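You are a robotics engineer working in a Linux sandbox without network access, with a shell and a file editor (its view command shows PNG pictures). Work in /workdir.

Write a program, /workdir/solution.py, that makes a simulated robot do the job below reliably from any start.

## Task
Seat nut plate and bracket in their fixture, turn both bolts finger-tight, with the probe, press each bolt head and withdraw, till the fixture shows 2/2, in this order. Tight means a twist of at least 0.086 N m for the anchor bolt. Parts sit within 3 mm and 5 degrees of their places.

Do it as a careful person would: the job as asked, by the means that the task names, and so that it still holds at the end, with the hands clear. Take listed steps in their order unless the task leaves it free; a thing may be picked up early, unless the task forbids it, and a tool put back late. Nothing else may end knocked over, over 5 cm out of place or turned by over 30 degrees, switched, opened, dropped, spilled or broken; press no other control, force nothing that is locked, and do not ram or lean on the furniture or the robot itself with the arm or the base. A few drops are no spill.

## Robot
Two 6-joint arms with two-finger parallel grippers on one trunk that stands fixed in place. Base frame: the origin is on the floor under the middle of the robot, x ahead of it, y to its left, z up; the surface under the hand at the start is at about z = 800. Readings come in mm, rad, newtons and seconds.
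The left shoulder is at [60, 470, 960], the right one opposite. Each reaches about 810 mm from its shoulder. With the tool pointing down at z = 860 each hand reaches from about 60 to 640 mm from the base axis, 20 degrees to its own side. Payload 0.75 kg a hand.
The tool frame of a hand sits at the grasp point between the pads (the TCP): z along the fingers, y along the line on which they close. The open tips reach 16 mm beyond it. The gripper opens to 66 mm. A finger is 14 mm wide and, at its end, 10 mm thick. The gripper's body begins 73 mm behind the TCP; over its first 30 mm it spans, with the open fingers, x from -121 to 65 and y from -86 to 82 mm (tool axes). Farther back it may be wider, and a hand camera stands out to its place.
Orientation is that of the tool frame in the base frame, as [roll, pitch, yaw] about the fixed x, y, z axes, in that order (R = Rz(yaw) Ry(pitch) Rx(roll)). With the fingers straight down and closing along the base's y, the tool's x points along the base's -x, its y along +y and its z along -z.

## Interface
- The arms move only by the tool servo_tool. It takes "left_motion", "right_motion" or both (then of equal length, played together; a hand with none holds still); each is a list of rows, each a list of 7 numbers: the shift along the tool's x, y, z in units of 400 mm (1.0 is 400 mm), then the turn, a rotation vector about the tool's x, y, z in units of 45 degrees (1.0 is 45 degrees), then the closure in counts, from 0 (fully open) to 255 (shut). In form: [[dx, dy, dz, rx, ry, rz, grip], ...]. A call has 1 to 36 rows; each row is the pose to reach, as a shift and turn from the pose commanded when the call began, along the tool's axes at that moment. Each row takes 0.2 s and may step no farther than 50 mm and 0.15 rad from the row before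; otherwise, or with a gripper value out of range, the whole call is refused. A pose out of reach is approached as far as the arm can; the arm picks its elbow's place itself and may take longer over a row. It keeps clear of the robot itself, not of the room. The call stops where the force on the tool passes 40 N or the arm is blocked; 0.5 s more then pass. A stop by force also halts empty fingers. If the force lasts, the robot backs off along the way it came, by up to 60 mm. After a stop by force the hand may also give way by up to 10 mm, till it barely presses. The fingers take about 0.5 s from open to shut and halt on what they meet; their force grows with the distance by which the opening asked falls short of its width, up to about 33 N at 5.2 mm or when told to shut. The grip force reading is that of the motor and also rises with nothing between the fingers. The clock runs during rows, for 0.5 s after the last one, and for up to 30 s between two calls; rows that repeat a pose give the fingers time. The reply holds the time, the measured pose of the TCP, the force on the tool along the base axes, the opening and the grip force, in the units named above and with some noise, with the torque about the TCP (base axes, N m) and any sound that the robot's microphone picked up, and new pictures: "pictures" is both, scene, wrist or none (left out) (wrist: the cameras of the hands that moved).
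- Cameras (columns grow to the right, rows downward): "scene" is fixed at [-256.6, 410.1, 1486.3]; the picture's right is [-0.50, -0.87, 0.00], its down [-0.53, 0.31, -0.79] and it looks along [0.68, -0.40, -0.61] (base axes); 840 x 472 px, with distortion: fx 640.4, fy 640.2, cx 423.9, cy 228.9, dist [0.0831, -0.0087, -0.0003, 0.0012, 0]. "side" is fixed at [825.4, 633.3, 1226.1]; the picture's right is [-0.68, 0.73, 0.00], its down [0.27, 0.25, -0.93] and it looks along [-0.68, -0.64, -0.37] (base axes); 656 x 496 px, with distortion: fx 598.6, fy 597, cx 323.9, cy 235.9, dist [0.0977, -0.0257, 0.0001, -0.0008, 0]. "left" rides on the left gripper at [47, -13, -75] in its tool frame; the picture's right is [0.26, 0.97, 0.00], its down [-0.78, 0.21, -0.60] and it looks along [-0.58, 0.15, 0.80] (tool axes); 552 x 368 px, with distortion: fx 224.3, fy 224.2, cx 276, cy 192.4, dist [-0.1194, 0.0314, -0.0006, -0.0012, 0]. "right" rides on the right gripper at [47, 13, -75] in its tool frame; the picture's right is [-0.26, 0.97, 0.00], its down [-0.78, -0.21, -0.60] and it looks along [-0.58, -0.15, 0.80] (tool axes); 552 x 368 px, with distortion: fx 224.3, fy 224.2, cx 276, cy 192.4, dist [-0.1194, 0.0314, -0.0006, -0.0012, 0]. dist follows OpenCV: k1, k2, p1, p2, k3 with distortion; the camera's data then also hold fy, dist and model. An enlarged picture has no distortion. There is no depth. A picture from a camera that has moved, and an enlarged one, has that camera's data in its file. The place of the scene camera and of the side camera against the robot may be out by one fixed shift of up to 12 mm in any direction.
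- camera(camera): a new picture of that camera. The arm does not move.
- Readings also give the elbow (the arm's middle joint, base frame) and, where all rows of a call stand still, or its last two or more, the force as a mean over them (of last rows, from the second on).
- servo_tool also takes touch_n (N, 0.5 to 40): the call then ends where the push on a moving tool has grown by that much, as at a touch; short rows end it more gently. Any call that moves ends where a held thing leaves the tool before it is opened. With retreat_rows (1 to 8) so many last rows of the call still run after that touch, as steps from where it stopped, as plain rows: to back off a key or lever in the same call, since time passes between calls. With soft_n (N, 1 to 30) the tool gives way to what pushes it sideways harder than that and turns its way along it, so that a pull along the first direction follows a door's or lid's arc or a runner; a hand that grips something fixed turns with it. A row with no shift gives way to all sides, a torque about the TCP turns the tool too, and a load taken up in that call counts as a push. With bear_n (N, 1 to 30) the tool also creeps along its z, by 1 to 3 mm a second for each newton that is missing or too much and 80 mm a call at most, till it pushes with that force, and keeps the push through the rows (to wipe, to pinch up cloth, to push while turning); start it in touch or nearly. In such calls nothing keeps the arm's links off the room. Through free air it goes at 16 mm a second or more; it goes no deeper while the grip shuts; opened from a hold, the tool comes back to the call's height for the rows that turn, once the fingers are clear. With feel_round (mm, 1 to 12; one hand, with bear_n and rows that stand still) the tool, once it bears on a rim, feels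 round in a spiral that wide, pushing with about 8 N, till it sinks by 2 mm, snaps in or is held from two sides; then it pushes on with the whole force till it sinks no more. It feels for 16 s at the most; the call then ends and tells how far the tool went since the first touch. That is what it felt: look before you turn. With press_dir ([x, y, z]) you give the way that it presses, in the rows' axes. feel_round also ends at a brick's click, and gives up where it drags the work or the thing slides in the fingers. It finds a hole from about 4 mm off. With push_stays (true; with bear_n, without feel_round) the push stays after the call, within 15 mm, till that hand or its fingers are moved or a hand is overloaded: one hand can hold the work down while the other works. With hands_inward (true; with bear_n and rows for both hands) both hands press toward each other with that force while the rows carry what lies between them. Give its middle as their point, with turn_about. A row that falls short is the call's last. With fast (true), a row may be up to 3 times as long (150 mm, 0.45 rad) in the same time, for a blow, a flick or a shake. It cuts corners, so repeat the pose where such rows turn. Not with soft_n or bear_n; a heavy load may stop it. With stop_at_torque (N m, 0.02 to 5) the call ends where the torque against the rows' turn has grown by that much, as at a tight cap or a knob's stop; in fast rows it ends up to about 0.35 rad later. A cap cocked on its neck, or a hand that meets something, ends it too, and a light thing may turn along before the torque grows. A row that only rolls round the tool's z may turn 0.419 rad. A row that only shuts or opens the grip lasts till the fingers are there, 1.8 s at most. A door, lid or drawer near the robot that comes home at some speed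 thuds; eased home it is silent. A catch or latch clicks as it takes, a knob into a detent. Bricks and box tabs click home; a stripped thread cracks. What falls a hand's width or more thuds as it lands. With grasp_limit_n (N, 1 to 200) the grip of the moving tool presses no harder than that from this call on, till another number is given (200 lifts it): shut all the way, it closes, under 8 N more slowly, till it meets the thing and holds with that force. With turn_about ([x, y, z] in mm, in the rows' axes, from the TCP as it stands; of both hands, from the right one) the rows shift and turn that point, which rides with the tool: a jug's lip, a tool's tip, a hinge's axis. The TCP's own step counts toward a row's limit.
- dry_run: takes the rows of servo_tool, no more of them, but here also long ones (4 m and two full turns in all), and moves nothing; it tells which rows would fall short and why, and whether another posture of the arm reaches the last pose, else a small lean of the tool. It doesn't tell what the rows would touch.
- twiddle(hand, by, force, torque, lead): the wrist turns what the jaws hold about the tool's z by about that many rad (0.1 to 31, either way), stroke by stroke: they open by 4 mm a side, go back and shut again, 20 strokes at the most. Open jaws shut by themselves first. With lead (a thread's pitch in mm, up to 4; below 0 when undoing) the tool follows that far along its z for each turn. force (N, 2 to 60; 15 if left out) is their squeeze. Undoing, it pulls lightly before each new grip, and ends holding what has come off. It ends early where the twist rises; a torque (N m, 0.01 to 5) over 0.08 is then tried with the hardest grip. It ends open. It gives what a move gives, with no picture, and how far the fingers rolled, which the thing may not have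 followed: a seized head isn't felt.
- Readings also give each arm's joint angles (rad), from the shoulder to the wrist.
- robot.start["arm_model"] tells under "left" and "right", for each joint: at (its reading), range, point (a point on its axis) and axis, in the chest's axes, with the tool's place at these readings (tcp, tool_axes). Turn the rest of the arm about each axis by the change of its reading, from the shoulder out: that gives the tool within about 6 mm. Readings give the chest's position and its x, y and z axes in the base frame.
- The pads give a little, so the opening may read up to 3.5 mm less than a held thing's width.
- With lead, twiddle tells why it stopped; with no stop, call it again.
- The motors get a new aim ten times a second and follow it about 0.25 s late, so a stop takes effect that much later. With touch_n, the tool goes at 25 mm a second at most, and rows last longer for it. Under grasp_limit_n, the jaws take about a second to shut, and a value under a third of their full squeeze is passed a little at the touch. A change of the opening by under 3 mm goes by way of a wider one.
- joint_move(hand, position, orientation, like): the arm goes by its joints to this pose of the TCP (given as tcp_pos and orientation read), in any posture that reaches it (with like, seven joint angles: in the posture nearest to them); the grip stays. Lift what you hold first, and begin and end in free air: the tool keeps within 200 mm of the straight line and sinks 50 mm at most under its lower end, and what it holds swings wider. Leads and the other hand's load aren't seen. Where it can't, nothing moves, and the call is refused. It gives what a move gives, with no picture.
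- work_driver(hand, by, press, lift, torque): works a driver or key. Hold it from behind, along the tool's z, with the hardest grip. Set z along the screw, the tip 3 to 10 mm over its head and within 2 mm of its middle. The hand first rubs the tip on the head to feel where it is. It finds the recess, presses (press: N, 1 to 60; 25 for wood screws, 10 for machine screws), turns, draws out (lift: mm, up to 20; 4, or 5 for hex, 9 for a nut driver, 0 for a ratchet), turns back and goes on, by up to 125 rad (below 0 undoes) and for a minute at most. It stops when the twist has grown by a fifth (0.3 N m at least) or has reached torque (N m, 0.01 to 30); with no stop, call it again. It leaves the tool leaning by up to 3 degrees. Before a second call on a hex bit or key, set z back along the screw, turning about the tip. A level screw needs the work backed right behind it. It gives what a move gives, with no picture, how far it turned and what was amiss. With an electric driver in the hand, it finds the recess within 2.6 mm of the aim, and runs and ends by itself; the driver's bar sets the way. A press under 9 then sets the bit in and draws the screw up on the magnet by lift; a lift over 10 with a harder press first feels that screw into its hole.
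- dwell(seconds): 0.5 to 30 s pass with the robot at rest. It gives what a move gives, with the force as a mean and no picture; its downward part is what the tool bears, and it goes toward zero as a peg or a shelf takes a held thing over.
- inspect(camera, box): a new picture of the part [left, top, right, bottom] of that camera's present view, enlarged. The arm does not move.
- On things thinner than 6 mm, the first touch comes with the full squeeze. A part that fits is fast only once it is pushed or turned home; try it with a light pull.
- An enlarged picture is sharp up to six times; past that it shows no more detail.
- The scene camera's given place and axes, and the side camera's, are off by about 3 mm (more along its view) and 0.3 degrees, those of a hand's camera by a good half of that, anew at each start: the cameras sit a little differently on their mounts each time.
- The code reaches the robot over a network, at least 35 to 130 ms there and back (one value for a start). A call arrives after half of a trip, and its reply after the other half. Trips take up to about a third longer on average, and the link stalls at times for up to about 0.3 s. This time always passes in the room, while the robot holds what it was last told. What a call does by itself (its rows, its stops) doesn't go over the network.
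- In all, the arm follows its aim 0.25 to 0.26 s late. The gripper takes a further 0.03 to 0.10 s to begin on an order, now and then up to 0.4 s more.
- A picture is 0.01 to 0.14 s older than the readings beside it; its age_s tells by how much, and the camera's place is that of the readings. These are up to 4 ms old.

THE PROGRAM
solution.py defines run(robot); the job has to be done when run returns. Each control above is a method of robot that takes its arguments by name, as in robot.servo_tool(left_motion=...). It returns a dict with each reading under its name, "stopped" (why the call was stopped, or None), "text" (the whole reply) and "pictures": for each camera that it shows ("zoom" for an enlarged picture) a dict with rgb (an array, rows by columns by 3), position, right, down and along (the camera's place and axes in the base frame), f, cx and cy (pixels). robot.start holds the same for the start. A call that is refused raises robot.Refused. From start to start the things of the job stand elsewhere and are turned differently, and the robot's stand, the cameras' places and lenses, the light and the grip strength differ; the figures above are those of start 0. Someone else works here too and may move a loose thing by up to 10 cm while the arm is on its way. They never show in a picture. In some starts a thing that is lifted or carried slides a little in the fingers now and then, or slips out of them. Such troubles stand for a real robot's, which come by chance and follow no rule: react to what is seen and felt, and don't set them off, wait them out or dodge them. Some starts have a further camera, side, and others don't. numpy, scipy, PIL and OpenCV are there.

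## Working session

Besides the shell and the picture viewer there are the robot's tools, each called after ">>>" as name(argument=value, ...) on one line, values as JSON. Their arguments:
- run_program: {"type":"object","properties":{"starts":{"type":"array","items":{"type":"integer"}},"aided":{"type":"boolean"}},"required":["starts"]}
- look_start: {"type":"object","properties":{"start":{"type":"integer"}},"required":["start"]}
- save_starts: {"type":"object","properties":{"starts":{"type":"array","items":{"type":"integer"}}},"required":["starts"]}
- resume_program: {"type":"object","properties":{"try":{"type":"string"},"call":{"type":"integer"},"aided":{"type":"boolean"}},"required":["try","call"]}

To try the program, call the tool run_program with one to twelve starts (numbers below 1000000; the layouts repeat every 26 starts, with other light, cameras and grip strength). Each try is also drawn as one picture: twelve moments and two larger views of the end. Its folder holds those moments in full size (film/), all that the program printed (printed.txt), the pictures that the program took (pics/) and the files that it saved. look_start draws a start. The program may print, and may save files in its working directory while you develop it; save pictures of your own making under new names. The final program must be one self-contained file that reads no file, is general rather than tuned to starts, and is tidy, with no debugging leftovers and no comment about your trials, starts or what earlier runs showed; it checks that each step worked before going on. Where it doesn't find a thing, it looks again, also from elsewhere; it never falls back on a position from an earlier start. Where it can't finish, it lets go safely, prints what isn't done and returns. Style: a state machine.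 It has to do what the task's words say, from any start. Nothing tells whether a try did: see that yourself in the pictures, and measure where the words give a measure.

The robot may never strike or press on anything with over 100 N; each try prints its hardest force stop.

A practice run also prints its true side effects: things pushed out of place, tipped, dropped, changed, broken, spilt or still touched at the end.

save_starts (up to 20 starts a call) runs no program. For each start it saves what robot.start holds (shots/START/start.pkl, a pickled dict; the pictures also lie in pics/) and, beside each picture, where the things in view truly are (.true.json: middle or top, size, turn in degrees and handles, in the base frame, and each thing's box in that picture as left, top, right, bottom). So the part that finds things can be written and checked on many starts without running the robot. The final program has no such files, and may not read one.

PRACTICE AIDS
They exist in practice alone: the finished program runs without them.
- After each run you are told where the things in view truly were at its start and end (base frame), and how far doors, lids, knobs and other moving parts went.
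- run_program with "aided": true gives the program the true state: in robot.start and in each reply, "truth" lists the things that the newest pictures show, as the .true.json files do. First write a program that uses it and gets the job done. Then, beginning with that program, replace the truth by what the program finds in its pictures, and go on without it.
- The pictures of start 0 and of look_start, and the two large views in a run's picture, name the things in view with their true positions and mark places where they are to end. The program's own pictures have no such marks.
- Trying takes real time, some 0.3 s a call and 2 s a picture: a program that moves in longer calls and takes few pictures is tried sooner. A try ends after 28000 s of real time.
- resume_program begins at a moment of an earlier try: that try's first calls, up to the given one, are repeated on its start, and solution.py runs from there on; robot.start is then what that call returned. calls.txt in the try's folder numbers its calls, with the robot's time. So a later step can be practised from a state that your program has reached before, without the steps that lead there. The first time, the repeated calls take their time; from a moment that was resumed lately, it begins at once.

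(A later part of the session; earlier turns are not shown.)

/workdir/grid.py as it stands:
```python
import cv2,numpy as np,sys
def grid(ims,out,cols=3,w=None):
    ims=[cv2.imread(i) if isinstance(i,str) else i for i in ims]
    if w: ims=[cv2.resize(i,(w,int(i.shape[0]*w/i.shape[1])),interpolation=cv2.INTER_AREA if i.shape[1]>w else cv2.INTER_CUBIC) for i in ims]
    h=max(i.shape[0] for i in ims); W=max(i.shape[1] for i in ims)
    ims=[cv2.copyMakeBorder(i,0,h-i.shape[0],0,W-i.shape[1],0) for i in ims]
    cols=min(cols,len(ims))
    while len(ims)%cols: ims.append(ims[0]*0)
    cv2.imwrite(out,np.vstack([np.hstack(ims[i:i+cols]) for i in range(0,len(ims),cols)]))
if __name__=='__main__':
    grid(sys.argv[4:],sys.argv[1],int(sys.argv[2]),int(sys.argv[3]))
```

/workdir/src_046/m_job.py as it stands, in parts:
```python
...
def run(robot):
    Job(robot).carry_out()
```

>>> run_program(starts=[167,168,169,170,171,172,173,174,175,176,177,178], aided=false)

```text
start 167: the program ran to its end; ended at 1266 s after 633 calls; force stops 0; side effects: none; picture: runs/047_start167/film.png
truly, at the start (base frame, mm): nut plate middle [255.0, 16.0, 807.0], turned 107.0 degrees; anchor bracket middle [399.0, 307.0, 819.0], turned -83.0 degrees; anchor bolt middle [445.0, -278.0, 813.0], turned -70.0 degrees; anchor bolt middle [292.0, -317.0, 813.0], turned -22.0 degrees; probe middle [458.0, 94.0, 890.0], turned -78.0 degrees; bracket fixture middle [357.0, -10.0, 844.0], turned -90.0 degrees; bolt block middle [305.0, -200.0, 811.0], turned -90.0 degrees; left nest clamp middle [605.0, 231.0, 882.0], turned to 0.0 degrees (shut 0.0, open 100.0); alignment pin middle [545.0, 300.0, 827.0], turned -70.0 degrees; alignment pin middle [545.0, 335.0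, 827.0], turned -90.0 degrees; seat pan middle [629.0, -10.0, 843.0], turned -90.0 degrees; right nest clamp middle [605.0, -251.0, 882.0], turned to 0.0 degrees (shut 0.0, open 100.0); flange bolt middle [545.0, 415.0, 826.0], turned -44.0 degrees; right bench drawer middle [390.0, -50.0, 677.0], slid to 0.0 (shut 0.0, open 330.0); flange bolt middle [580.0, 415.0, 826.0], turned 25.0 degrees
truly, at the end (base frame, mm): nut plate middle [340.0, -9.0, 819.0], turned 90.0 degrees; anchor bracket middle [347.0, -10.0, 845.0], turned -90.0 degrees; anchor bolt middle [340.0, 21.0, 827.0], turned -45.0 degrees; anchor bolt middle [339.0, -39.0, 827.0], turned -21.0 degrees; probe middle [415.0, -199.0, 898.0], turned -98.0 degrees; bracket fixture middle [357.0, -10.0, 844.0], turned -90.0 degrees; shop rag middle [373.0, -442.0, 801.0]; flange bolt middle [545.0, 460.0, 826.0], turned -67.0 degrees; flange bolt middle [545.0, 505.0, 826.0], turned -90.0 degrees; flange bolt middle [545.0, 415.0, 826.0], turned -44.0 degrees; flange bolt middle [580.0, 460.0, 826.0], turned 2.0 degrees; bolt block middle [305.0, -200.0, 811.0], turned -90.0 degrees; flange bolt middle [580.0, 415.0, 826.0], turned 25.0 degrees; alignment pin middle [545.0, 335.0, 827.0], turned -90.0 degrees; bolt tray middle [580.0, 460.0, 818.0], turned -90.0 degrees; alignment pin middle [545.0, 300.0, 827.0], turned -70.0 degrees
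truly, parts that move: left nest clamp turns from 0 (shut) to 100 (open) degrees: 0 at the start, 0 to 0 on the way, 0 at the end; right nest clamp turns from 0 (shut) to 100 (open) degrees: 0 at the start, 0 to 0 on the way, 0 at the end; right bench drawer slides from 0 (shut) to 330 (open) mm: 0 at the start, 0 to 0 on the way, 0 at the end
The job is done.

start 168: the program ran to its end; ended at 1054 s after 516 calls; force stops 0; side effects: none; picture: runs/047_start168/film.png
truly, at the start (base frame, mm): nut plate middle [306.0, 177.0, 807.0], turned 41.0 degrees; anchor bracket middle [419.0, 252.0, 819.0], turned 83.0 degrees; anchor bolt middle [258.0, -123.0, 813.0], turned 134.0 degrees; anchor bolt middle [318.0, -304.0, 813.0], turned 45.0 degrees; probe middle [379.0, -309.0, 890.0], turned 23.0 degrees; bracket fixture middle [357.0, -10.0, 844.0], turned -90.0 degrees; bolt block middle [305.0, -200.0, 811.0], turned -90.0 degrees; right nest clamp middle [605.0, -251.0, 882.0], turned to 0.0 degrees (shut 0.0, open 100.0); shop rag middle [373.0, -442.0, 801.0]; left nest clamp middle [605.0, 231.0, 882.0], turned to 0.0 degrees (shut 0.0, open 100.0); right bench drawer middle [390.0, -50.0, 677.0], slid to 0.0 (shut 0.0, open 330.0); alignment pin middle [545.0, 300.0, 827.0], turned -70.0 degrees; seat pan middle [629.0, -10.0, 843.0], turned -90.0 degrees; alignment pin middle [545.0, 335.0, 827.0], turned -90.0 degrees
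truly, at the end (base frame, mm): nut plate middle [340.0, -11.0, 819.0], turned 90.0 degrees; anchor bracket middle [347.0, -10.0, 845.0], turned -90.0 degrees; anchor bolt middle [340.0, 19.0, 827.0], turned 115.0 degrees; anchor bolt middle [340.0, -41.0, 827.0], turned 69.0 degrees; probe middle [414.0, -200.0, 898.0], turned 29.0 degrees; bracket fixture middle [357.0, -10.0, 844.0], turned -90.0 degrees; shop rag middle [373.0, -442.0, 801.0]; flange bolt middle [545.0, 460.0, 826.0], turned -67.0 degrees; flange bolt middle [545.0, 415.0, 826.0], turned -44.0 degrees; flange bolt middle [580.0, 460.0, 826.0], turned 2.0 degrees; bolt block middle [305.0, -200.0, 811.0], turned -90.0 degrees; flange bolt middle [580.0, 415.0, 826.0], turned 25.0 degrees; alignment pin middle [545.0, 335.0, 827.0], turned -90.0 degrees; bolt tray middle [580.0, 460.0, 818.0], turned -90.0 degrees; alignment pin middle [545.0, 300.0, 827.0], turned -70.0 degrees; flange bolt middle [615.0, 505.0, 826.0], turned 48.0 degrees
truly, parts that move: right nest clamp turns from 0 (shut) to 100 (open) degrees: 0 at the start, 0 to 0 on the way, 0 at the end; left nest clamp turns from 0 (shut) to 100 (open) degrees: 0 at the start, 0 to 0 on the way, 0 at the end; right bench drawer slides from 0 (shut) to 330 (open) mm: 0 at the start, 0 to 0 on the way, 0 at the end
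The job is done.

start 169: the program ran to its end; ended at 1582 s after 729 calls; force stops 0; side effects: none; picture: runs/047_start169/film.png
truly, at the start (base frame, mm): nut plate middle [415.0, 304.0, 807.0], turned 72.0 degrees; anchor bracket middle [518.0, 231.0, 819.0], turned -94.0 degrees; anchor bolt middle [531.0, -104.0, 813.0], turned -48.0 degrees; anchor bolt middle [440.0, 140.0, 813.0], turned 109.0 degrees; probe middle [488.0, -281.0, 890.0], turned 40.0 degrees; bracket fixture middle [458.0, -10.0, 844.0], turned -90.0 degrees; bolt block middle [405.0, -200.0, 811.0], turned -90.0 degrees; shop rag middle [473.0, -442.0, 801.0]; right bench drawer middle [490.0, -50.0, 677.0], slid to 0.0 (shut 0.0, open 330.0); right nest clamp middle [705.0, -251.0, 882.0], turned to 0.0 degrees (shut 0.0, open 100.0)
truly, at the end (base frame, mm): nut plate middle [440.0, -10.0, 819.0], turned 90.0 degrees; anchor bracket middle [447.0, -10.0, 845.0], turned -90.0 degrees; anchor bolt middle [440.0, -40.0, 827.0], turned -66.0 degrees; anchor bolt middle [439.0, 20.0, 827.0], turned -117.0 degrees; probe middle [516.0, -199.0, 898.0], turned 49.0 degrees; bracket fixture middle [458.0, -10.0, 844.0], turned -90.0 degrees; shop rag middle [473.0, -442.0, 801.0]; bolt block middle [405.0, -200.0, 811.0], turned -90.0 degrees; flange bolt middle [645.0, 460.0, 826.0], turned -67.0 degrees; flange bolt middle [645.0, 415.0, 826.0], turned -44.0 degrees
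truly, parts that move: right bench drawer slides from 0 (shut) to 330 (open) mm: 0 at the start, 0 to 0 on the way, 0 at the end; right nest clamp turns from 0 (shut) to 100 (open) degrees: 0 at the start, 0 to 0 on the way, 0 at the end; left nest clamp turns from 0 (shut) to 100 (open) degrees: 0 at the start, 0 to 0 on the way, 0 at the end
Setback in start_bolt: the left arm stopped in row 11 (left hand): the held thing left the tool; the commanded pose is now the measured one
Setback in start_bolt: the fingers missed the first bolt
The job is done.

start 170: the program ran to its end; ended at 1445 s after 715 calls; force stops 0; side effects: none; picture: runs/047_start170/film.png
truly, at the start (base frame, mm): nut plate middle [308.0, 349.0, 807.0], turned -112.0 degrees; anchor bracket middle [417.0, 396.0, 819.0], turned 107.0 degrees; anchor bolt middle [253.0, 160.0, 813.0], turned 20.0 degrees; anchor bolt middle [452.0, 4.0, 813.0], turned -130.0 degrees; probe middle [465.0, 63.0, 890.0], turned -162.0 degrees; bracket fixture middle [358.0, 140.0, 844.0], turned -90.0 degrees; bolt block middle [305.0, -50.0, 811.0], turned -90.0 degrees; left nest clamp middle [605.0, 381.0, 882.0], turned to 0.0 degrees (shut 0.0, open 100.0); right nest clamp middle [605.0, -101.0, 882.0], turned to 0.0 degrees (shut 0.0, open 100.0); alignment pin middle [545.0, 450.0, 827.0], turned -70.0 degrees; alignment pin middle [545.0, 485.0, 827.0], turned -90.0 degrees; shop rag middle [373.0, -292.0, 801.0]; right bench drawer middle [390.0, 100.0, 677.0], slid to 0.0 (shut 0.0, open 330.0); flange bolt middle [545.0, 565.0, 826.0], turned -44.0 degrees; seat pan middle [630.0, 140.0, 843.0], turned -90.0 degrees; flange bolt middle [580.0, 565.0, 826.0], turned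 25.0 degrees
truly, at the end (base frame, mm): nut plate middle [340.0, 140.0, 819.0], turned -90.0 degrees; anchor bracket middle [347.0, 140.0, 845.0], turned -90.0 degrees; anchor bolt middle [340.0, 170.0, 827.0], turned 10.0 degrees; anchor bolt middle [340.0, 110.0, 827.0], turned -150.0 degrees; probe middle [415.0, -49.0, 898.0], turned -162.0 degrees; bracket fixture middle [358.0, 140.0, 844.0], turned -90.0 degrees; shop rag middle [373.0, -292.0, 801.0]; alignment pin middle [545.0, 485.0, 827.0], turned -90.0 degrees; alignment pin middle [545.0, 450.0, 827.0], turned -70.0 degrees; flange bolt middle [545.0, 565.0, 826.0], turned -44.0 degrees; flange bolt middle [545.0, 610.0, 826.0], turned -67.0 degrees; left nest clamp middle [605.0, 381.0, 882.0], turned to 0.0 degrees (shut 0.0, open 100.0); flange bolt middle [580.0, 565.0, 826.0], turned 25.0 degrees; flange bolt middle [545.0, 655.0, 826.0], turned -90.0 degrees; flange bolt middle [580.0, 610.0, 826.0], turned 2.0 degrees; bolt tray middle [580.0, 610.0, 818.0], turned -90.0 degrees
truly, parts that move: left nest clamp turns from 0 (shut) to 100 (open) degrees: 0 at the start, 0 to 0 on the way, 0 at the end; right nest clamp turns from 0 (shut) to 100 (open) degrees: 0 at the start, 0 to 0 on the way, 0 at the end; right bench drawer slides from 0 (shut) to 330 (open) mm: 0 at the start, 0 to 0 on the way, 0 at the end
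Setback in stow_probe: the probe does not go down
The job is done.

start 171: the program ran to its end; ended at 1245 s after 626 calls; force stops 0; side effects: none; picture: runs/047_start171/film.png
truly, at the start (base frame, mm): nut plate middle [467.0, 163.0, 807.0], turned 1.0 degrees; anchor bracket middle [431.0, -1.0, 819.0], turned 124.0 degrees; anchor bolt middle [359.0, -304.0, 813.0], turned 170.0 degrees; anchor bolt middle [501.0, -173.0, 813.0], turned 24.0 degrees; probe middle [496.0, -262.0, 890.0], turned -19.0 degrees; bracket fixture middle [358.0, -160.0, 844.0], turned -90.0 degrees; left nest clamp middle [605.0, 81.0, 882.0], turned to 0.0 degrees (shut 0.0, open 100.0); bolt block middle [305.0, -350.0, 811.0], turned -90.0 degrees; alignment pin middle [545.0, 150.0, 827.0], turned -70.0 degrees; alignment pin middle [545.0, 185.0, 827.0], turned -90.0 degrees; flange bolt middle [545.0, 265.0, 826.0], turned -44.0 degrees; right bench drawer middle [390.0, -200.0, 677.0], slid to 0.0 (shut 0.0, open 330.0); right nest clamp middle [605.0, -401.0, 882.0], turned to 0.0 degrees (shut 0.0, open 100.0); seat pan middle [629.0, -160.0, 843.0], turned -90.0 degrees
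truly, at the end (base frame, mm): nut plate middle [340.0, -160.0, 819.0], turned 89.0 degrees; anchor bracket middle [347.0, -160.0, 845.0], turned -90.0 degrees; anchor bolt middle [340.0, -190.0, 827.0], turned 159.0 degrees; anchor bolt middle [340.0, -130.0, 827.0], turned -21.0 degrees; probe middle [415.0, -351.0, 898.0], turned -12.0 degrees; bracket fixture middle [358.0, -160.0, 844.0], turned -90.0 degrees; bolt block middle [305.0, -350.0, 811.0], turned -90.0 degrees; shop rag middle [373.0, -592.0, 801.0]; direction switch middle [614.0, 590.0, 1075.0], slid to 0.0 (shut 0.0, open 12.0); battery pack middle [620.0, 620.0, 1119.0], turned -90.0 degrees; cordless nutrunner middle [620.0, 620.0, 953.0], turned -90.0 degrees; right nest clamp middle [605.0, -401.0, 882.0], turned to 0.0 degrees (shut 0.0, open 100.0); flange bolt middle [545.0, 355.0, 826.0], turned -90.0 degrees; test bolt middle [600.0, 475.0, 856.0], turned to 0.0 degrees (shut 0.0, open 790.0); nutrunner trigger middle [647.0, 620.0, 1013.0], slid to -0.0 (shut 0.0, open 6.0); flange bolt middle [545.0, 310.0, 826.0], turned -67.0 degrees
truly, parts that move: left nest clamp turns from 0 (shut) to 100 (open) degrees: 0 at the start, 0 to 0 on the way, 0 at the end; right bench drawer slides from 0 (shut) to 330 (open) mm: 0 at the start, 0 to 0 on the way, 0 at the end; right nest clamp turns from 0 (shut) to 100 (open) degrees: 0 at the start, 0 to 0 on the way, 0 at the end; direction switch slides from 0 (shut) to 12 (open) mm: 0 at the start, 0 to 0 on the way, 0 at the end; test bolt turns from 0 (shut) to 790 (open) degrees: 0 at the start, 0 to 0 on the way, 0 at the end; nutrunner trigger slides from 0 (shut) to 6 (open) mm: -0 at the start, -0 to -0 on the way, -0 at the end
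The job is done.

start 172: the program ran to its end; ended at 1575 s after 792 calls; force stops 0; side effects: none; picture: runs/047_start172/film.png
truly, at the start (base frame, mm): nut plate middle [353.0, -47.0, 807.0], turned -178.0 degrees; anchor bracket middle [478.0, 80.0, 819.0], turned -68.0 degrees; anchor bolt middle [526.0, -250.0, 813.0], turned -132.0 degrees; anchor bolt middle [535.0, -395.0, 813.0], turned -67.0 degrees; probe middle [311.0, -243.0, 890.0], turned -2.0 degrees; bracket fixture middle [408.0, -210.0, 844.0], turned -90.0 degrees; bolt block middle [355.0, -400.0, 811.0], turned -90.0 degrees; alignment pin middle [595.0, 100.0, 827.0], turned -70.0 degrees; left nest clamp middle [655.0, 31.0, 882.0], turned to 0.0 degrees (shut 0.0, open 100.0); alignment pin middle [595.0, 135.0, 827.0], turned -90.0 degrees; shop rag middle [423.0, -642.0, 801.0]; right nest clamp middle [655.0, -451.0, 882.0], turned to 0.0 degrees (shut 0.0, open 100.0); flange bolt middle [595.0, 215.0, 826.0], turned -44.0 degrees; right bench drawer middle [440.0, -250.0, 677.0], slid to 0.0 (shut 0.0, open 330.0)
truly, at the end (base frame, mm): nut plate middle [389.0, -210.0, 819.0], turned -90.0 degrees; anchor bracket middle [397.0, -210.0, 845.0], turned -90.0 degrees; anchor bolt middle [390.0, -180.0, 827.0], turned -140.0 degrees; anchor bolt middle [389.0, -240.0, 827.0], turned -68.0 degrees; probe middle [466.0, -399.0, 898.0], turned -13.0 degrees; bracket fixture middle [408.0, -210.0, 844.0], turned -90.0 degrees; bolt block middle [355.0, -400.0, 811.0], turned -90.0 degrees; shop rag middle [423.0, -642.0, 801.0]; cordless nutrunner middle [670.0, 570.0, 953.0], turned -90.0 degrees; right nest clamp middle [655.0, -451.0, 882.0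], turned to 0.0 degrees (shut 0.0, open 100.0); test bolt middle [650.0, 425.0, 856.0], turned to 0.0 degrees (shut 0.0, open 790.0); flange bolt middle [595.0, 305.0, 826.0], turned -90.0 degrees
truly, parts that move: left nest clamp turns from 0 (shut) to 100 (open) degrees: 0 at the start, 0 to 0 on the way, 0 at the end; right nest clamp turns from 0 (shut) to 100 (open) degrees: 0 at the start, 0 to 0 on the way, 0 at the end; right bench drawer slides from 0 (shut) to 330 (open) mm: 0 at the start, 0 to 0 on the way, 0 at the end; test bolt turns from 0 (shut) to 790 (open) degrees: 0 at the start, 0 to 0 on the way, 0 at the end; direction switch slides from 0 (shut) to 12 (open) mm: 0 at the start, 0 to 0 on the way, 0 at the end
Setback in seat_plate: the right arm stopped in row 9 (right hand): the held thing left the tool; the commanded pose is now the measured one
Setback in start_bolt: the second bolt is not where it was
Setback in stow_probe: the probe does not go down
The job is done.

start 173: the program ran to its end; ended at 1685 s after 879 calls; force stops 2, the hardest at 40 N; side effects: none; picture: runs/047_start173/film.png
truly, at the start (base frame, mm): nut plate middle [412.0, 238.0, 807.0], turned 52.0 degrees; anchor bracket middle [537.0, 215.0, 819.0], turned -80.0 degrees; anchor bolt middle [446.0, -197.0, 813.0], turned 21.0 degrees; anchor bolt middle [422.0, 52.0, 813.0], turned 50.0 degrees; probe middle [517.0, -156.0, 876.0], turned 92.0 degrees; bracket fixture middle [458.0, -60.0, 844.0], turned -90.0 degrees; bolt block middle [405.0, -250.0, 811.0], turned -90.0 degrees; right bench drawer middle [490.0, -100.0, 677.0], slid to 0.0 (shut 0.0, open 330.0); right nest clamp middle [705.0, -301.0, 882.0], turned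 to 0.0 degrees (shut 0.0, open 100.0)
truly, at the end (base frame, mm): nut plate middle [440.0, -60.0, 819.0], turned -91.0 degrees; anchor bracket middle [447.0, -60.0, 845.0], turned -90.0 degrees; anchor bolt middle [440.0, -90.0, 827.0], turned 11.0 degrees; anchor bolt middle [440.0, -30.0, 827.0], turned 42.0 degrees; probe middle [516.0, -249.0, 898.0], turned 133.0 degrees; bracket fixture middle [458.0, -60.0, 844.0], turned -90.0 degrees; shop rag middle [473.0, -492.0, 801.0]; bolt block middle [405.0, -250.0, 811.0], turned -90.0 degrees; flange bolt middle [645.0, 455.0, 826.0], turned -90.0 degrees; flange bolt middle [645.0, 410.0, 826.0], turned -67.0 degrees
truly, parts that move: right bench drawer slides from 0 (shut) to 330 (open) mm: 0 at the start, 0 to 0 on the way, 0 at the end; right nest clamp turns from 0 (shut) to 100 (open) degrees: 0 at the start, 0 to 0 on the way, 0 at the end; left nest clamp turns from 0 (shut) to 100 (open) degrees: 0 at the start, 0 to 0 on the way, 0 at the end
Setback in seat_plate: the nut plate does not go down
Setback in seat_plate: the nut plate does not go down
Setback in seat_bracket: the left arm stopped in row 3 (left hand): the force on the tool passed its limit at 40 N (the readings are from after the stop); the commanded pose is now the measured one
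Setback in seat_bracket: the left arm stopped in row 3 (left hand): the force on the tool passed its limit at 40 N (the readings are from after the stop); the commanded pose is now the measured one
Setback in tighten_bolt: the fingers missed the head of the first bolt
Setback in press_heads: the probe does not go down
The job is done.

start 174: the program ran to its end; ended at 1013 s after 517 calls; force stops 0; side effects: none; picture: runs/047_start174/film.png
truly, at the start (base frame, mm): nut plate middle [285.0, 228.0, 807.0], turned 83.0 degrees; anchor bracket middle [397.0, 335.0, 819.0], turned 59.0 degrees; anchor bolt middle [436.0, 141.0, 813.0], turned -126.0 degrees; anchor bolt middle [455.0, -228.0, 813.0], turned 171.0 degrees; probe middle [448.0, -56.0, 890.0], turned 138.0 degrees; bracket fixture middle [358.0, 40.0, 844.0], turned -90.0 degrees; bolt block middle [305.0, -150.0, 811.0], turned -90.0 degrees; left nest clamp middle [605.0, 281.0, 882.0], turned to 0.0 degrees (shut 0.0, open 100.0); right nest clamp middle [605.0, -201.0, 882.0], turned to 0.0 degrees (shut 0.0, open 100.0); alignment pin middle [545.0, 350.0, 827.0], turned -70.0 degrees; alignment pin middle [545.0, 385.0, 827.0], turned -90.0 degrees; shop rag middle [373.0, -392.0, 801.0]; right bench drawer middle [390.0, 0.0, 677.0], slid to 0.0 (shut 0.0, open 330.0); flange bolt middle [545.0, 465.0, 826.0], turned -44.0 degrees; seat pan middle [630.0, 40.0, 843.0], turned -90.0 degrees; flange bolt middle [580.0, 465.0, 826.0], turned 25.0 degrees
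truly, at the end (base frame, mm): nut plate middle [340.0, 40.0, 819.0], turned 90.0 degrees; anchor bracket middle [347.0, 40.0, 845.0], turned -90.0 degrees; anchor bolt middle [340.0, 70.0, 827.0], turned -122.0 degrees; anchor bolt middle [340.0, 10.0, 827.0], turned 175.0 degrees; probe middle [417.0, -149.0, 898.0], turned 147.0 degrees; bracket fixture middle [358.0, 40.0, 844.0], turned -90.0 degrees; shop rag middle [373.0, -392.0, 801.0]; alignment pin middle [545.0, 385.0, 827.0], turned -90.0 degrees; alignment pin middle [545.0, 350.0, 827.0], turned -70.0 degrees; flange bolt middle [580.0, 555.0, 826.0], turned -21.0 degrees; bolt tray middle [580.0, 510.0, 818.0], turned -90.0 degrees; bolt block middle [305.0, -150.0, 811.0], turned -90.0 degrees; left nest clamp middle [605.0, 281.0, 882.0], turned to 0.0 degrees (shut 0.0, open 100.0)
truly, parts that move: left nest clamp turns from 0 (shut) to 100 (open) degrees: 0 at the start, 0 to 0 on the way, 0 at the end; right nest clamp turns from 0 (shut) to 100 (open) degrees: 0 at the start, 0 to 0 on the way, 0 at the end; right bench drawer slides from 0 (shut) to 330 (open) mm: 0 at the start, 0 to 0 on the way, 0 at the end
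The job is done.

start 175: the program ran to its end; ended at 1163 s after 579 calls; force stops 0; side effects: none; picture: runs/047_start175/film.png
truly, at the start (base frame, mm): nut plate middle [420.0, 19.0, 807.0], turned -5.0 degrees; anchor bracket middle [352.0, 180.0, 819.0], turned -65.0 degrees; anchor bolt middle [504.0, -119.0, 813.0], turned -30.0 degrees; anchor bolt middle [373.0, -415.0, 813.0], turned -83.0 degrees; probe middle [270.0, -16.0, 890.0], turned 58.0 degrees; bracket fixture middle [357.0, -160.0, 844.0], turned -90.0 degrees; bolt block middle [305.0, -350.0, 811.0], turned -90.0 degrees; right nest clamp middle [605.0, -401.0, 882.0], turned to 0.0 degrees (shut 0.0, open 100.0); seat pan middle [629.0, -160.0, 843.0], turned -90.0 degrees; alignment pin middle [545.0, 150.0, 827.0], turned -70.0 degrees; left nest clamp middle [605.0, 81.0, 882.0], turned to 0.0 degrees (shut 0.0, open 100.0); alignment pin middle [545.0, 185.0, 827.0], turned -90.0 degrees; flange bolt middle [545.0, 265.0, 826.0], turned -44.0 degrees; flange bolt middle [580.0, 265.0, 826.0], turned 25.0 degrees; flange bolt middle [545.0, 310.0, 826.0], turned -67.0 degrees; shop rag middle [373.0, -592.0, 801.0]
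truly, at the end (base frame, mm): nut plate middle [340.0, -161.0, 819.0], turned -90.0 degrees; anchor bracket middle [347.0, -160.0, 845.0], turned -90.0 degrees; anchor bolt middle [340.0, -131.0, 827.0], turned -35.0 degrees; anchor bolt middle [340.0, -191.0, 827.0], turned -65.0 degrees; probe middle [415.0, -349.0, 898.0], turned 27.0 degrees; bracket fixture middle [357.0, -160.0, 844.0], turned -90.0 degrees; bolt block middle [305.0, -350.0, 811.0], turned -90.0 degrees; shop rag middle [373.0, -592.0, 801.0]; right nest clamp middle [605.0, -401.0, 882.0], turned to 0.0 degrees (shut 0.0, open 100.0); cordless nutrunner middle [620.0, 620.0, 953.0], turned -90.0 degrees; flange bolt middle [545.0, 355.0, 826.0], turned -90.0 degrees; test bolt middle [600.0, 475.0, 856.0], turned to 0.0 degrees (shut 0.0, open 790.0); flange bolt middle [545.0, 310.0, 826.0], turned -67.0 degrees; flange bolt middle [545.0, 265.0, 826.0], turned -44.0 degrees; bolt tray middle [580.0, 310.0, 818.0], turned -90.0 degrees; flange bolt middle [580.0, 265.0, 826.0], turned 25.0 degrees
truly, parts that move: right nest clamp turns from 0 (shut) to 100 (open) degrees: 0 at the start, 0 to 0 on the way, 0 at the end; left nest clamp turns from 0 (shut) to 100 (open) degrees: 0 at the start, 0 to 0 on the way, 0 at the end; right bench drawer slides from 0 (shut) to 330 (open) mm: 0 at the start, 0 to 0 on the way, 0 at the end; test bolt turns from 0 (shut) to 790 (open) degrees: 0 at the start, 0 to 0 on the way, 0 at the end; direction switch slides from 0 (shut) to 12 (open) mm: 0 at the start, 0 to 0 on the way, 0 at the end
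The job is done.

start 176: the program ran to its end; ended at 3835 s after 2019 calls; force stops 0; side effects: none; picture: runs/047_start176/film.png
truly, at the start (base frame, mm): nut plate middle [330.0, 68.0, 807.0], turned 84.0 degrees; anchor bracket middle [421.0, 86.0, 819.0], turned 108.0 degrees; anchor bolt middle [364.0, -429.0, 813.0], turned -13.0 degrees; anchor bolt middle [264.0, -73.0, 813.0], turned 1.0 degrees; probe middle [479.0, -186.0, 890.0], turned 109.0 degrees; bracket fixture middle [357.0, -160.0, 844.0], turned -90.0 degrees; bolt block middle [305.0, -350.0, 811.0], turned -90.0 degrees; left nest clamp middle [605.0, 81.0, 882.0], turned to 0.0 degrees (shut 0.0, open 100.0); alignment pin middle [545.0, 150.0, 827.0], turned -70.0 degrees; alignment pin middle [545.0, 185.0, 827.0], turned -90.0 degrees; right nest clamp middle [605.0, -401.0, 882.0], turned to 0.0 degrees (shut 0.0, open 100.0); flange bolt middle [545.0, 265.0, 826.0], turned -44.0 degrees; right bench drawer middle [390.0, -200.0, 677.0], slid to 0.0 (shut 0.0, open 330.0); seat pan middle [629.0, -160.0, 843.0], turned -90.0 degrees; flange bolt middle [580.0, 265.0, 826.0], turned 25.0 degrees; flange bolt middle [545.0, 310.0, 826.0], turned -67.0 degrees
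truly, at the end (base frame, mm): nut plate middle [340.0, -160.0, 819.0], turned 90.0 degrees; anchor bracket middle [347.0, -160.0, 845.0], turned -90.0 degrees; anchor bolt middle [340.0, -190.0, 827.0], turned 17.0 degrees; anchor bolt middle [340.0, -130.0, 827.0], turned -43.0 degrees; probe middle [416.0, -349.0, 898.0], turned 118.0 degrees; bracket fixture middle [357.0, -160.0, 844.0], turned -90.0 degrees; bolt block middle [305.0, -350.0, 811.0], turned -90.0 degrees; shop rag middle [373.0, -592.0, 801.0]; flange bolt middle [545.0, 355.0, 826.0], turned -90.0 degrees; right nest clamp middle [605.0, -401.0, 882.0], turned to 0.0 degrees (shut 0.0, open 100.0); test bolt middle [600.0, 475.0, 856.0], turned to 0.0 degrees (shut 0.0, open 790.0); flange bolt middle [545.0, 310.0, 826.0], turned -67.0 degrees; flange bolt middle [580.0, 355.0, 826.0], turned -21.0 degrees; flange bolt middle [545.0, 265.0, 826.0], turned -44.0 degrees; flange bolt middle [580.0, 310.0, 826.0], turned 2.0 degrees; bolt tray middle [580.0, 310.0, 818.0], turned -90.0 degrees
truly, parts that move: left nest clamp turns from 0 (shut) to 100 (open) degrees: 0 at the start, 0 to 0 on the way, 0 at the end; right nest clamp turns from 0 (shut) to 100 (open) degrees: 0 at the start, 0 to 0 on the way, 0 at the end; right bench drawer slides from 0 (shut) to 330 (open) mm: 0 at the start, 0 to 0 on the way, 0 at the end; test bolt turns from 0 (shut) to 790 (open) degrees: 0 at the start, 0 to 0 on the way, 0 at the end; direction switch slides from 0 (shut) to 12 (open) mm: 0 at the start, 0 to 0 on the way, 0 at the end
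Setback in start_bolt: the right arm stopped in row 9 (right hand): the held thing left the tool; the commanded pose is now the measured one
Setback in start_bolt: the first bolt is not where it was
Setback in tighten_bolt: the first bolt does not get tight
Setback in tighten_bolt: the first bolt does not get tight
Setback in tighten_bolt: the right arm stopped in row 8 (right hand): the arm was blocked (hand on something outside); the commanded pose is now the measured one
Setback in tighten_bolt: the first bolt does not get tight
Setback in tighten_bolt: the right arm stopped in row 8 (right hand): the arm was blocked (hand on something outside); the commanded pose is now the measured one
Setback in tighten_bolt: the right arm stopped in row 8 (right hand): the arm was blocked (hand on something outside); the commanded pose is now the measured one
Setback in tighten_bolt: the right arm stopped in row 8 (right hand): the arm was blocked (hand on something outside); the commanded pose is now the measured one
Setback in tighten_bolt: the first bolt does not get tight
Setback in tighten_bolt: the right arm stopped in row 7 (right hand): the arm was blocked (hand on something outside); the commanded pose is now the measured one
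The job is done.

start 177: the program ran to its end; ended at 1151 s after 564 calls; force stops 0; side effects: none; picture: runs/047_start177/film.png
truly, at the start (base frame, mm): nut plate middle [292.0, 252.0, 807.0], turned 35.0 degrees; anchor bracket middle [354.0, 353.0, 819.0], turned -11.0 degrees; anchor bolt middle [471.0, 116.0, 813.0], turned 3.0 degrees; anchor bolt middle [376.0, -180.0, 813.0], turned 150.0 degrees; probe middle [290.0, -182.0, 890.0], turned 22.0 degrees; bracket fixture middle [358.0, 90.0, 844.0], turned -90.0 degrees; bolt block middle [305.0, -100.0, 811.0], turned -90.0 degrees; right nest clamp middle [605.0, -151.0, 882.0], turned to 0.0 degrees (shut 0.0, open 100.0); shop rag middle [373.0, -342.0, 801.0]; right bench drawer middle [390.0, 50.0, 677.0], slid to 0.0 (shut 0.0, open 330.0); seat pan middle [629.0, 90.0, 843.0], turned -90.0 degrees
truly, at the end (base frame, mm): nut plate middle [340.0, 91.0, 819.0], turned -90.0 degrees; anchor bracket middle [347.0, 90.0, 845.0], turned -90.0 degrees; anchor bolt middle [341.0, 121.0, 827.0], turned -49.0 degrees; anchor bolt middle [340.0, 61.0, 827.0], turned 113.0 degrees; probe middle [414.0, -98.0, 898.0], turned 2.0 degrees; bracket fixture middle [358.0, 90.0, 844.0], turned -90.0 degrees; shop rag middle [373.0, -342.0, 801.0]; flange bolt middle [545.0, 515.0, 826.0], turned -44.0 degrees; flange bolt middle [545.0, 560.0, 826.0], turned -67.0 degrees; alignment pin middle [545.0, 435.0, 827.0], turned -90.0 degrees; alignment pin middle [545.0, 400.0, 827.0], turned -70.0 degrees; flange bolt middle [545.0, 605.0, 826.0], turned -90.0 degrees; flange bolt middle [580.0, 515.0, 826.0], turned 25.0 degrees; flange bolt middle [580.0, 560.0, 826.0],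 turned 2.0 degrees; left nest clamp middle [605.0, 331.0, 882.0], turned to 0.0 degrees (shut 0.0, open 100.0); bolt tray middle [580.0, 560.0, 818.0], turned -90.0 degrees
truly, parts that move: right nest clamp turns from 0 (shut) to 100 (open) degrees: 0 at the start, 0 to 0 on the way, 0 at the end; right bench drawer slides from 0 (shut) to 330 (open) mm: 0 at the start, 0 to 0 on the way, 0 at the end; left nest clamp turns from 0 (shut) to 100 (open) degrees: 0 at the start, 0 to 0 on the way, 0 at the end
Setback in seat_plate: the left arm stopped in row 14 (left hand): the held thing left the tool; the commanded pose is now the measured one
The job is done.

start 178: the program ran to its end; ended at 1187 s after 565 calls; force stops 0; side effects: none; picture: runs/047_start178/film.png
truly, at the start (base frame, mm): nut plate middle [260.0, 245.0, 807.0], turned -84.0 degrees; anchor bracket middle [335.0, 411.0, 819.0], turned -80.0 degrees; anchor bolt middle [261.0, -34.0, 813.0], turned -26.0 degrees; anchor bolt middle [396.0, -122.0, 813.0], turned 107.0 degrees; probe middle [472.0, 56.0, 890.0], turned -11.0 degrees; bracket fixture middle [358.0, 140.0, 844.0], turned -90.0 degrees; bolt block middle [305.0, -50.0, 811.0], turned -90.0 degrees; left nest clamp middle [605.0, 381.0, 882.0], turned to 0.0 degrees (shut 0.0, open 100.0); shop rag middle [373.0, -292.0, 801.0]; right nest clamp middle [605.0, -101.0, 882.0], turned to 0.0 degrees (shut 0.0, open 100.0); alignment pin middle [545.0, 450.0, 827.0], turned -70.0 degrees; seat pan middle [630.0, 140.0, 843.0], turned -90.0 degrees; alignment pin middle [545.0, 485.0, 827.0], turned -90.0 degrees; right bench drawer middle [390.0, 100.0, 677.0], slid to 0.0 (shut 0.0, open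 330.0)
truly, at the end (base frame, mm): nut plate middle [340.0, 140.0, 819.0], turned -90.0 degrees; anchor bracket middle [347.0, 140.0, 845.0], turned -90.0 degrees; anchor bolt middle [340.0, 170.0, 827.0], turned -20.0 degrees; anchor bolt middle [340.0, 110.0, 827.0], turned 127.0 degrees; probe middle [415.0, -52.0, 898.0], turned -8.0 degrees; bracket fixture middle [358.0, 140.0, 844.0], turned -90.0 degrees; shop rag middle [373.0, -292.0, 801.0]; alignment pin middle [545.0, 485.0, 827.0], turned -90.0 degrees; alignment pin middle [545.0, 450.0, 827.0], turned -70.0 degrees; flange bolt middle [545.0, 565.0, 826.0], turned -44.0 degrees; left nest clamp middle [605.0, 381.0, 882.0], turned to 0.0 degrees (shut 0.0, open 100.0); flange bolt middle [545.0, 610.0, 826.0], turned -67.0 degrees; flange bolt middle [580.0, 565.0, 826.0], turned 25.0 degrees; flange bolt middle [545.0, 655.0, 826.0], turned -90.0 degrees; flange bolt middle [580.0, 610.0, 826.0], turned 2.0 degrees; bolt tray middle [580.0, 610.0, 818.0], turned -90.0 degrees
truly, parts that move: left nest clamp turns from 0 (shut) to 100 (open) degrees: 0 at the start, 0 to 0 on the way, 0 at the end; right nest clamp turns from 0 (shut) to 100 (open) degrees: 0 at the start, 0 to 0 on the way, 0 at the end; right bench drawer slides from 0 (shut) to 330 (open) mm: 0 at the start, 0 to 0 on the way, 0 at the end
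The job is done.
```

```bash
cd /workdir && ls runs/047_start176 && ls runs/047_start176/film && ls runs/047_start176/pics | wc -l && cat runs/047_start176/printed.txt | cut -c1-200 && head -5 runs/047_start176/calls.txt | cut -c1-300
```

```text
calls.txt
film
film.png
pics
printed.txt
solution.py
00_0s.png
01_52s.png
02_208s.png
03_380s.png
04_628s.png
05_983s.png
06_1361s.png
07_1768s.png
08_2172s.png
09_2673s.png
10_3284s.png
11_3835s.png
826
Setback in start_bolt: the right arm stopped in row 9 (right hand): the held thing left the tool; the commanded pose is now the measured one
Setback in start_bolt: the first bolt is not where it was
Setback in tighten_bolt: the first bolt does not get tight
Setback in tighten_bolt: the first bolt does not get tight
Setback in tighten_bolt: the right arm stopped in row 8 (right hand): the arm was blocked (hand on something outside); the commanded pose is now the measured one
Setback in tighten_bolt: the first bolt does not get tight
Setback in tighten_bolt: the right arm stopped in row 8 (right hand): the arm was blocked (hand on something outside); the commanded pose is now the measured one
Setback in tighten_bolt: the right arm stopped in row 8 (right hand): the arm was blocked (hand on something outside); the commanded pose is now the measured one
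Setback in tighten_bolt: the right arm stopped in row 8 (right hand): the arm was blocked (hand on something outside); the commanded pose is now the measured one
Setback in tighten_bolt: the first bolt does not get tight
Setback in tighten_bolt: the right arm stopped in row 7 (right hand): the arm was blocked (hand on something outside); the commanded pose is now the measured one
The job is done.
1 4.1 s servo_tool
2 6.3 s servo_tool
3 6.4 s inspect
4 6.6 s inspect
5 11.4 s servo_tool
```

View /workdir/runs/047_start176/film.png

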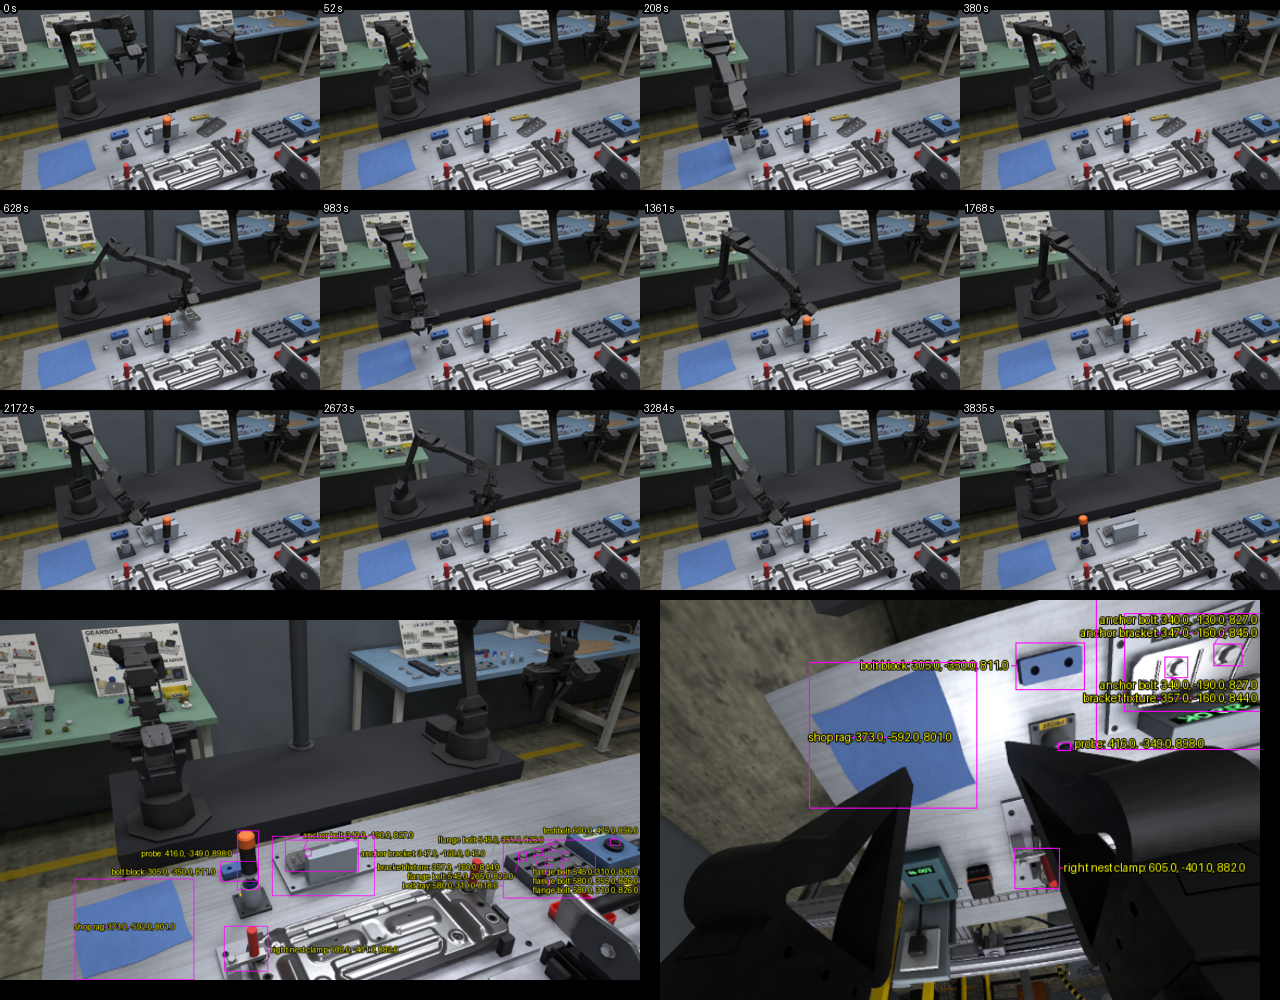

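```bash
cd /workdir && for s in $(seq 167 178); do ls runs/047_start$s/pics | grep png | tail -1 | sed "s|^|runs/047_start$s/pics/|"; done > last047.txt; cat last047.txt; python grid.py g047_last.png 4 400 $(cat last047.txt); grep -c . runs/047_start176/calls.txt; grep -v "servo_tool$\|inspect$" runs/047_start176/calls.txt | head -40
```

```text
runs/047_start167/pics/678_zoom.png
runs/047_start168/pics/557_zoom.png
runs/047_start169/pics/775_zoom.png
runs/047_start170/pics/761_zoom.png
runs/047_start171/pics/670_zoom.png
runs/047_start172/pics/841_zoom.png
runs/047_start173/pics/929_zoom.png
runs/047_start174/pics/559_zoom.png
runs/047_start175/pics/622_zoom.png
runs/047_start176/pics/992_zoom.png
runs/047_start177/pics/607_zoom.png
runs/047_start178/pics/606_zoom.png
2019
405 1007.8 s joint_move
421 1081.2 s joint_move
687 1539.4 s joint_move
901 1907.8 s joint_move
1057 2159.3 s joint_move
1260 2516.8 s joint_move
1345 2654.9 s joint_move
1400 2759.2 s joint_move
1486 2917.9 s joint_move
1691 3275.2 s joint_move
1761 3394.1 s joint_move
1964 3741.7 s dwell
1979 3767.8 s dwell
```

View /workdir/g047_last.png

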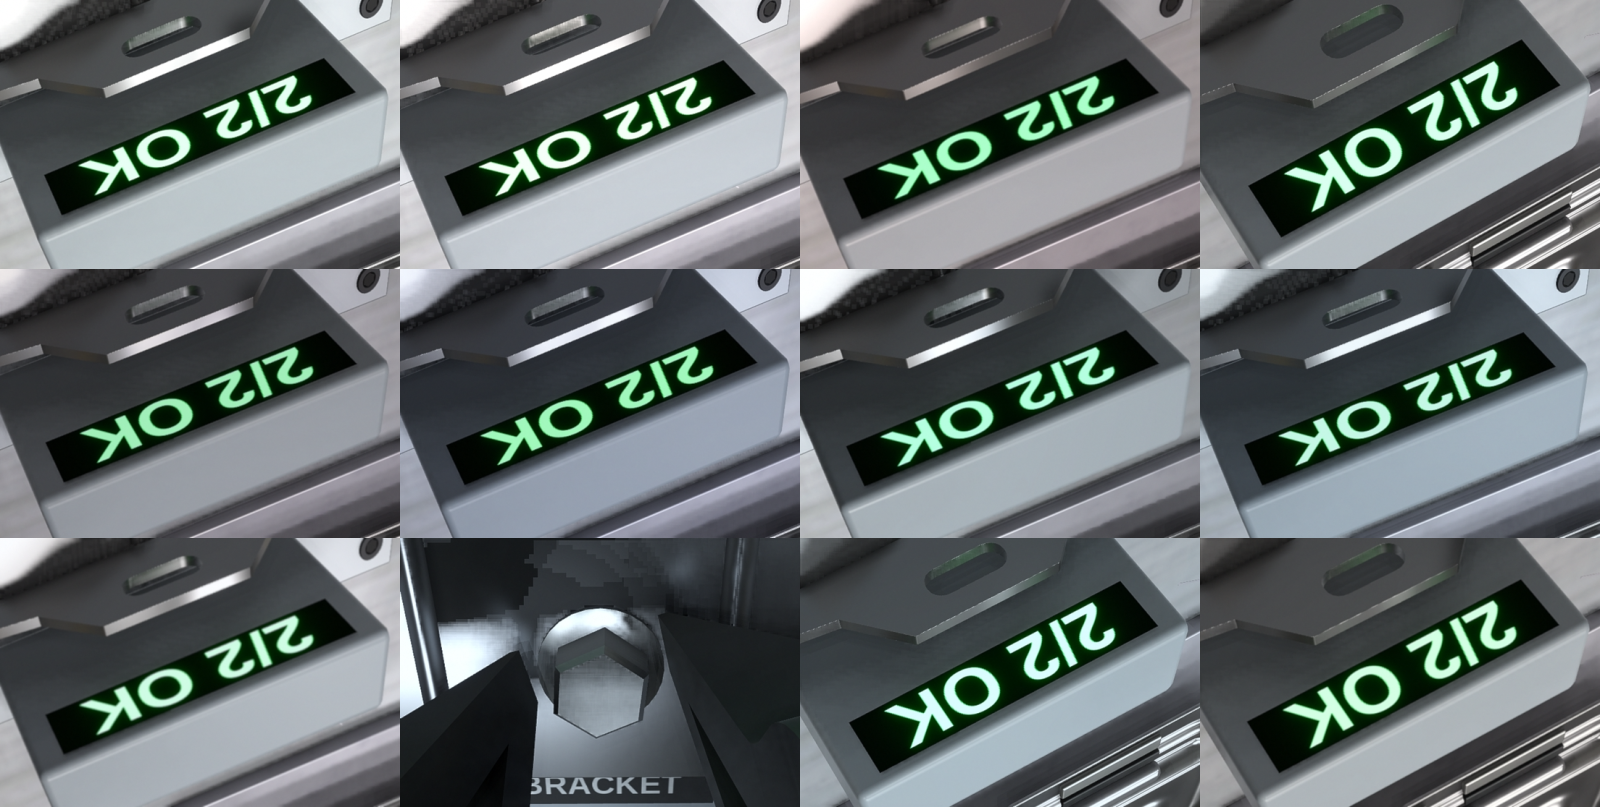

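```bash
cd /workdir && ls runs/047_start176/pics | grep png | sort -n > p176.txt; wc -l p176.txt; tail -1 p176.txt; python - <<'EOF'
import subprocess
L=[l.strip() for l in open('p176.txt')]
n=lambda s:int(s.split('_')[0])
sel=[]
for t in (480,540,560,600,660,720,760,800,860,920,960,1000,1060,1110,1160,1250,1320,1400,1460,1540,1620,1700,1800):
    sel.append(min(L,key=lambda s:abs(n(s)-t)))
sel.append(L[-1]); print(sel)
subprocess.run(['python','grid.py','g176.png','6','300']+['runs/047_start176/pics/'+s for s in sel])
EOF
```

```text
413 p176.txt
2084_zoom.png
['480_zoom.png', '540_zoom.png', '559_zoom.png', '589_zoom.png', '656_zoom.png', '723_zoom.png', '758_zoom.png', '812_zoom.png', '856_zoom.png', '920_zoom.png', '959_zoom.png', '1000_zoom.png', '1058_zoom.png', '1114_zoom.png', '1155_zoom.png', '1241_zoom.png', '1320_zoom.png', '1406_zoom.png', '1462_zoom.png', '1549_zoom.png', '1625_zoom.png', '1700_zoom.png', '1801_zoom.png', '2084_zoom.png']
```

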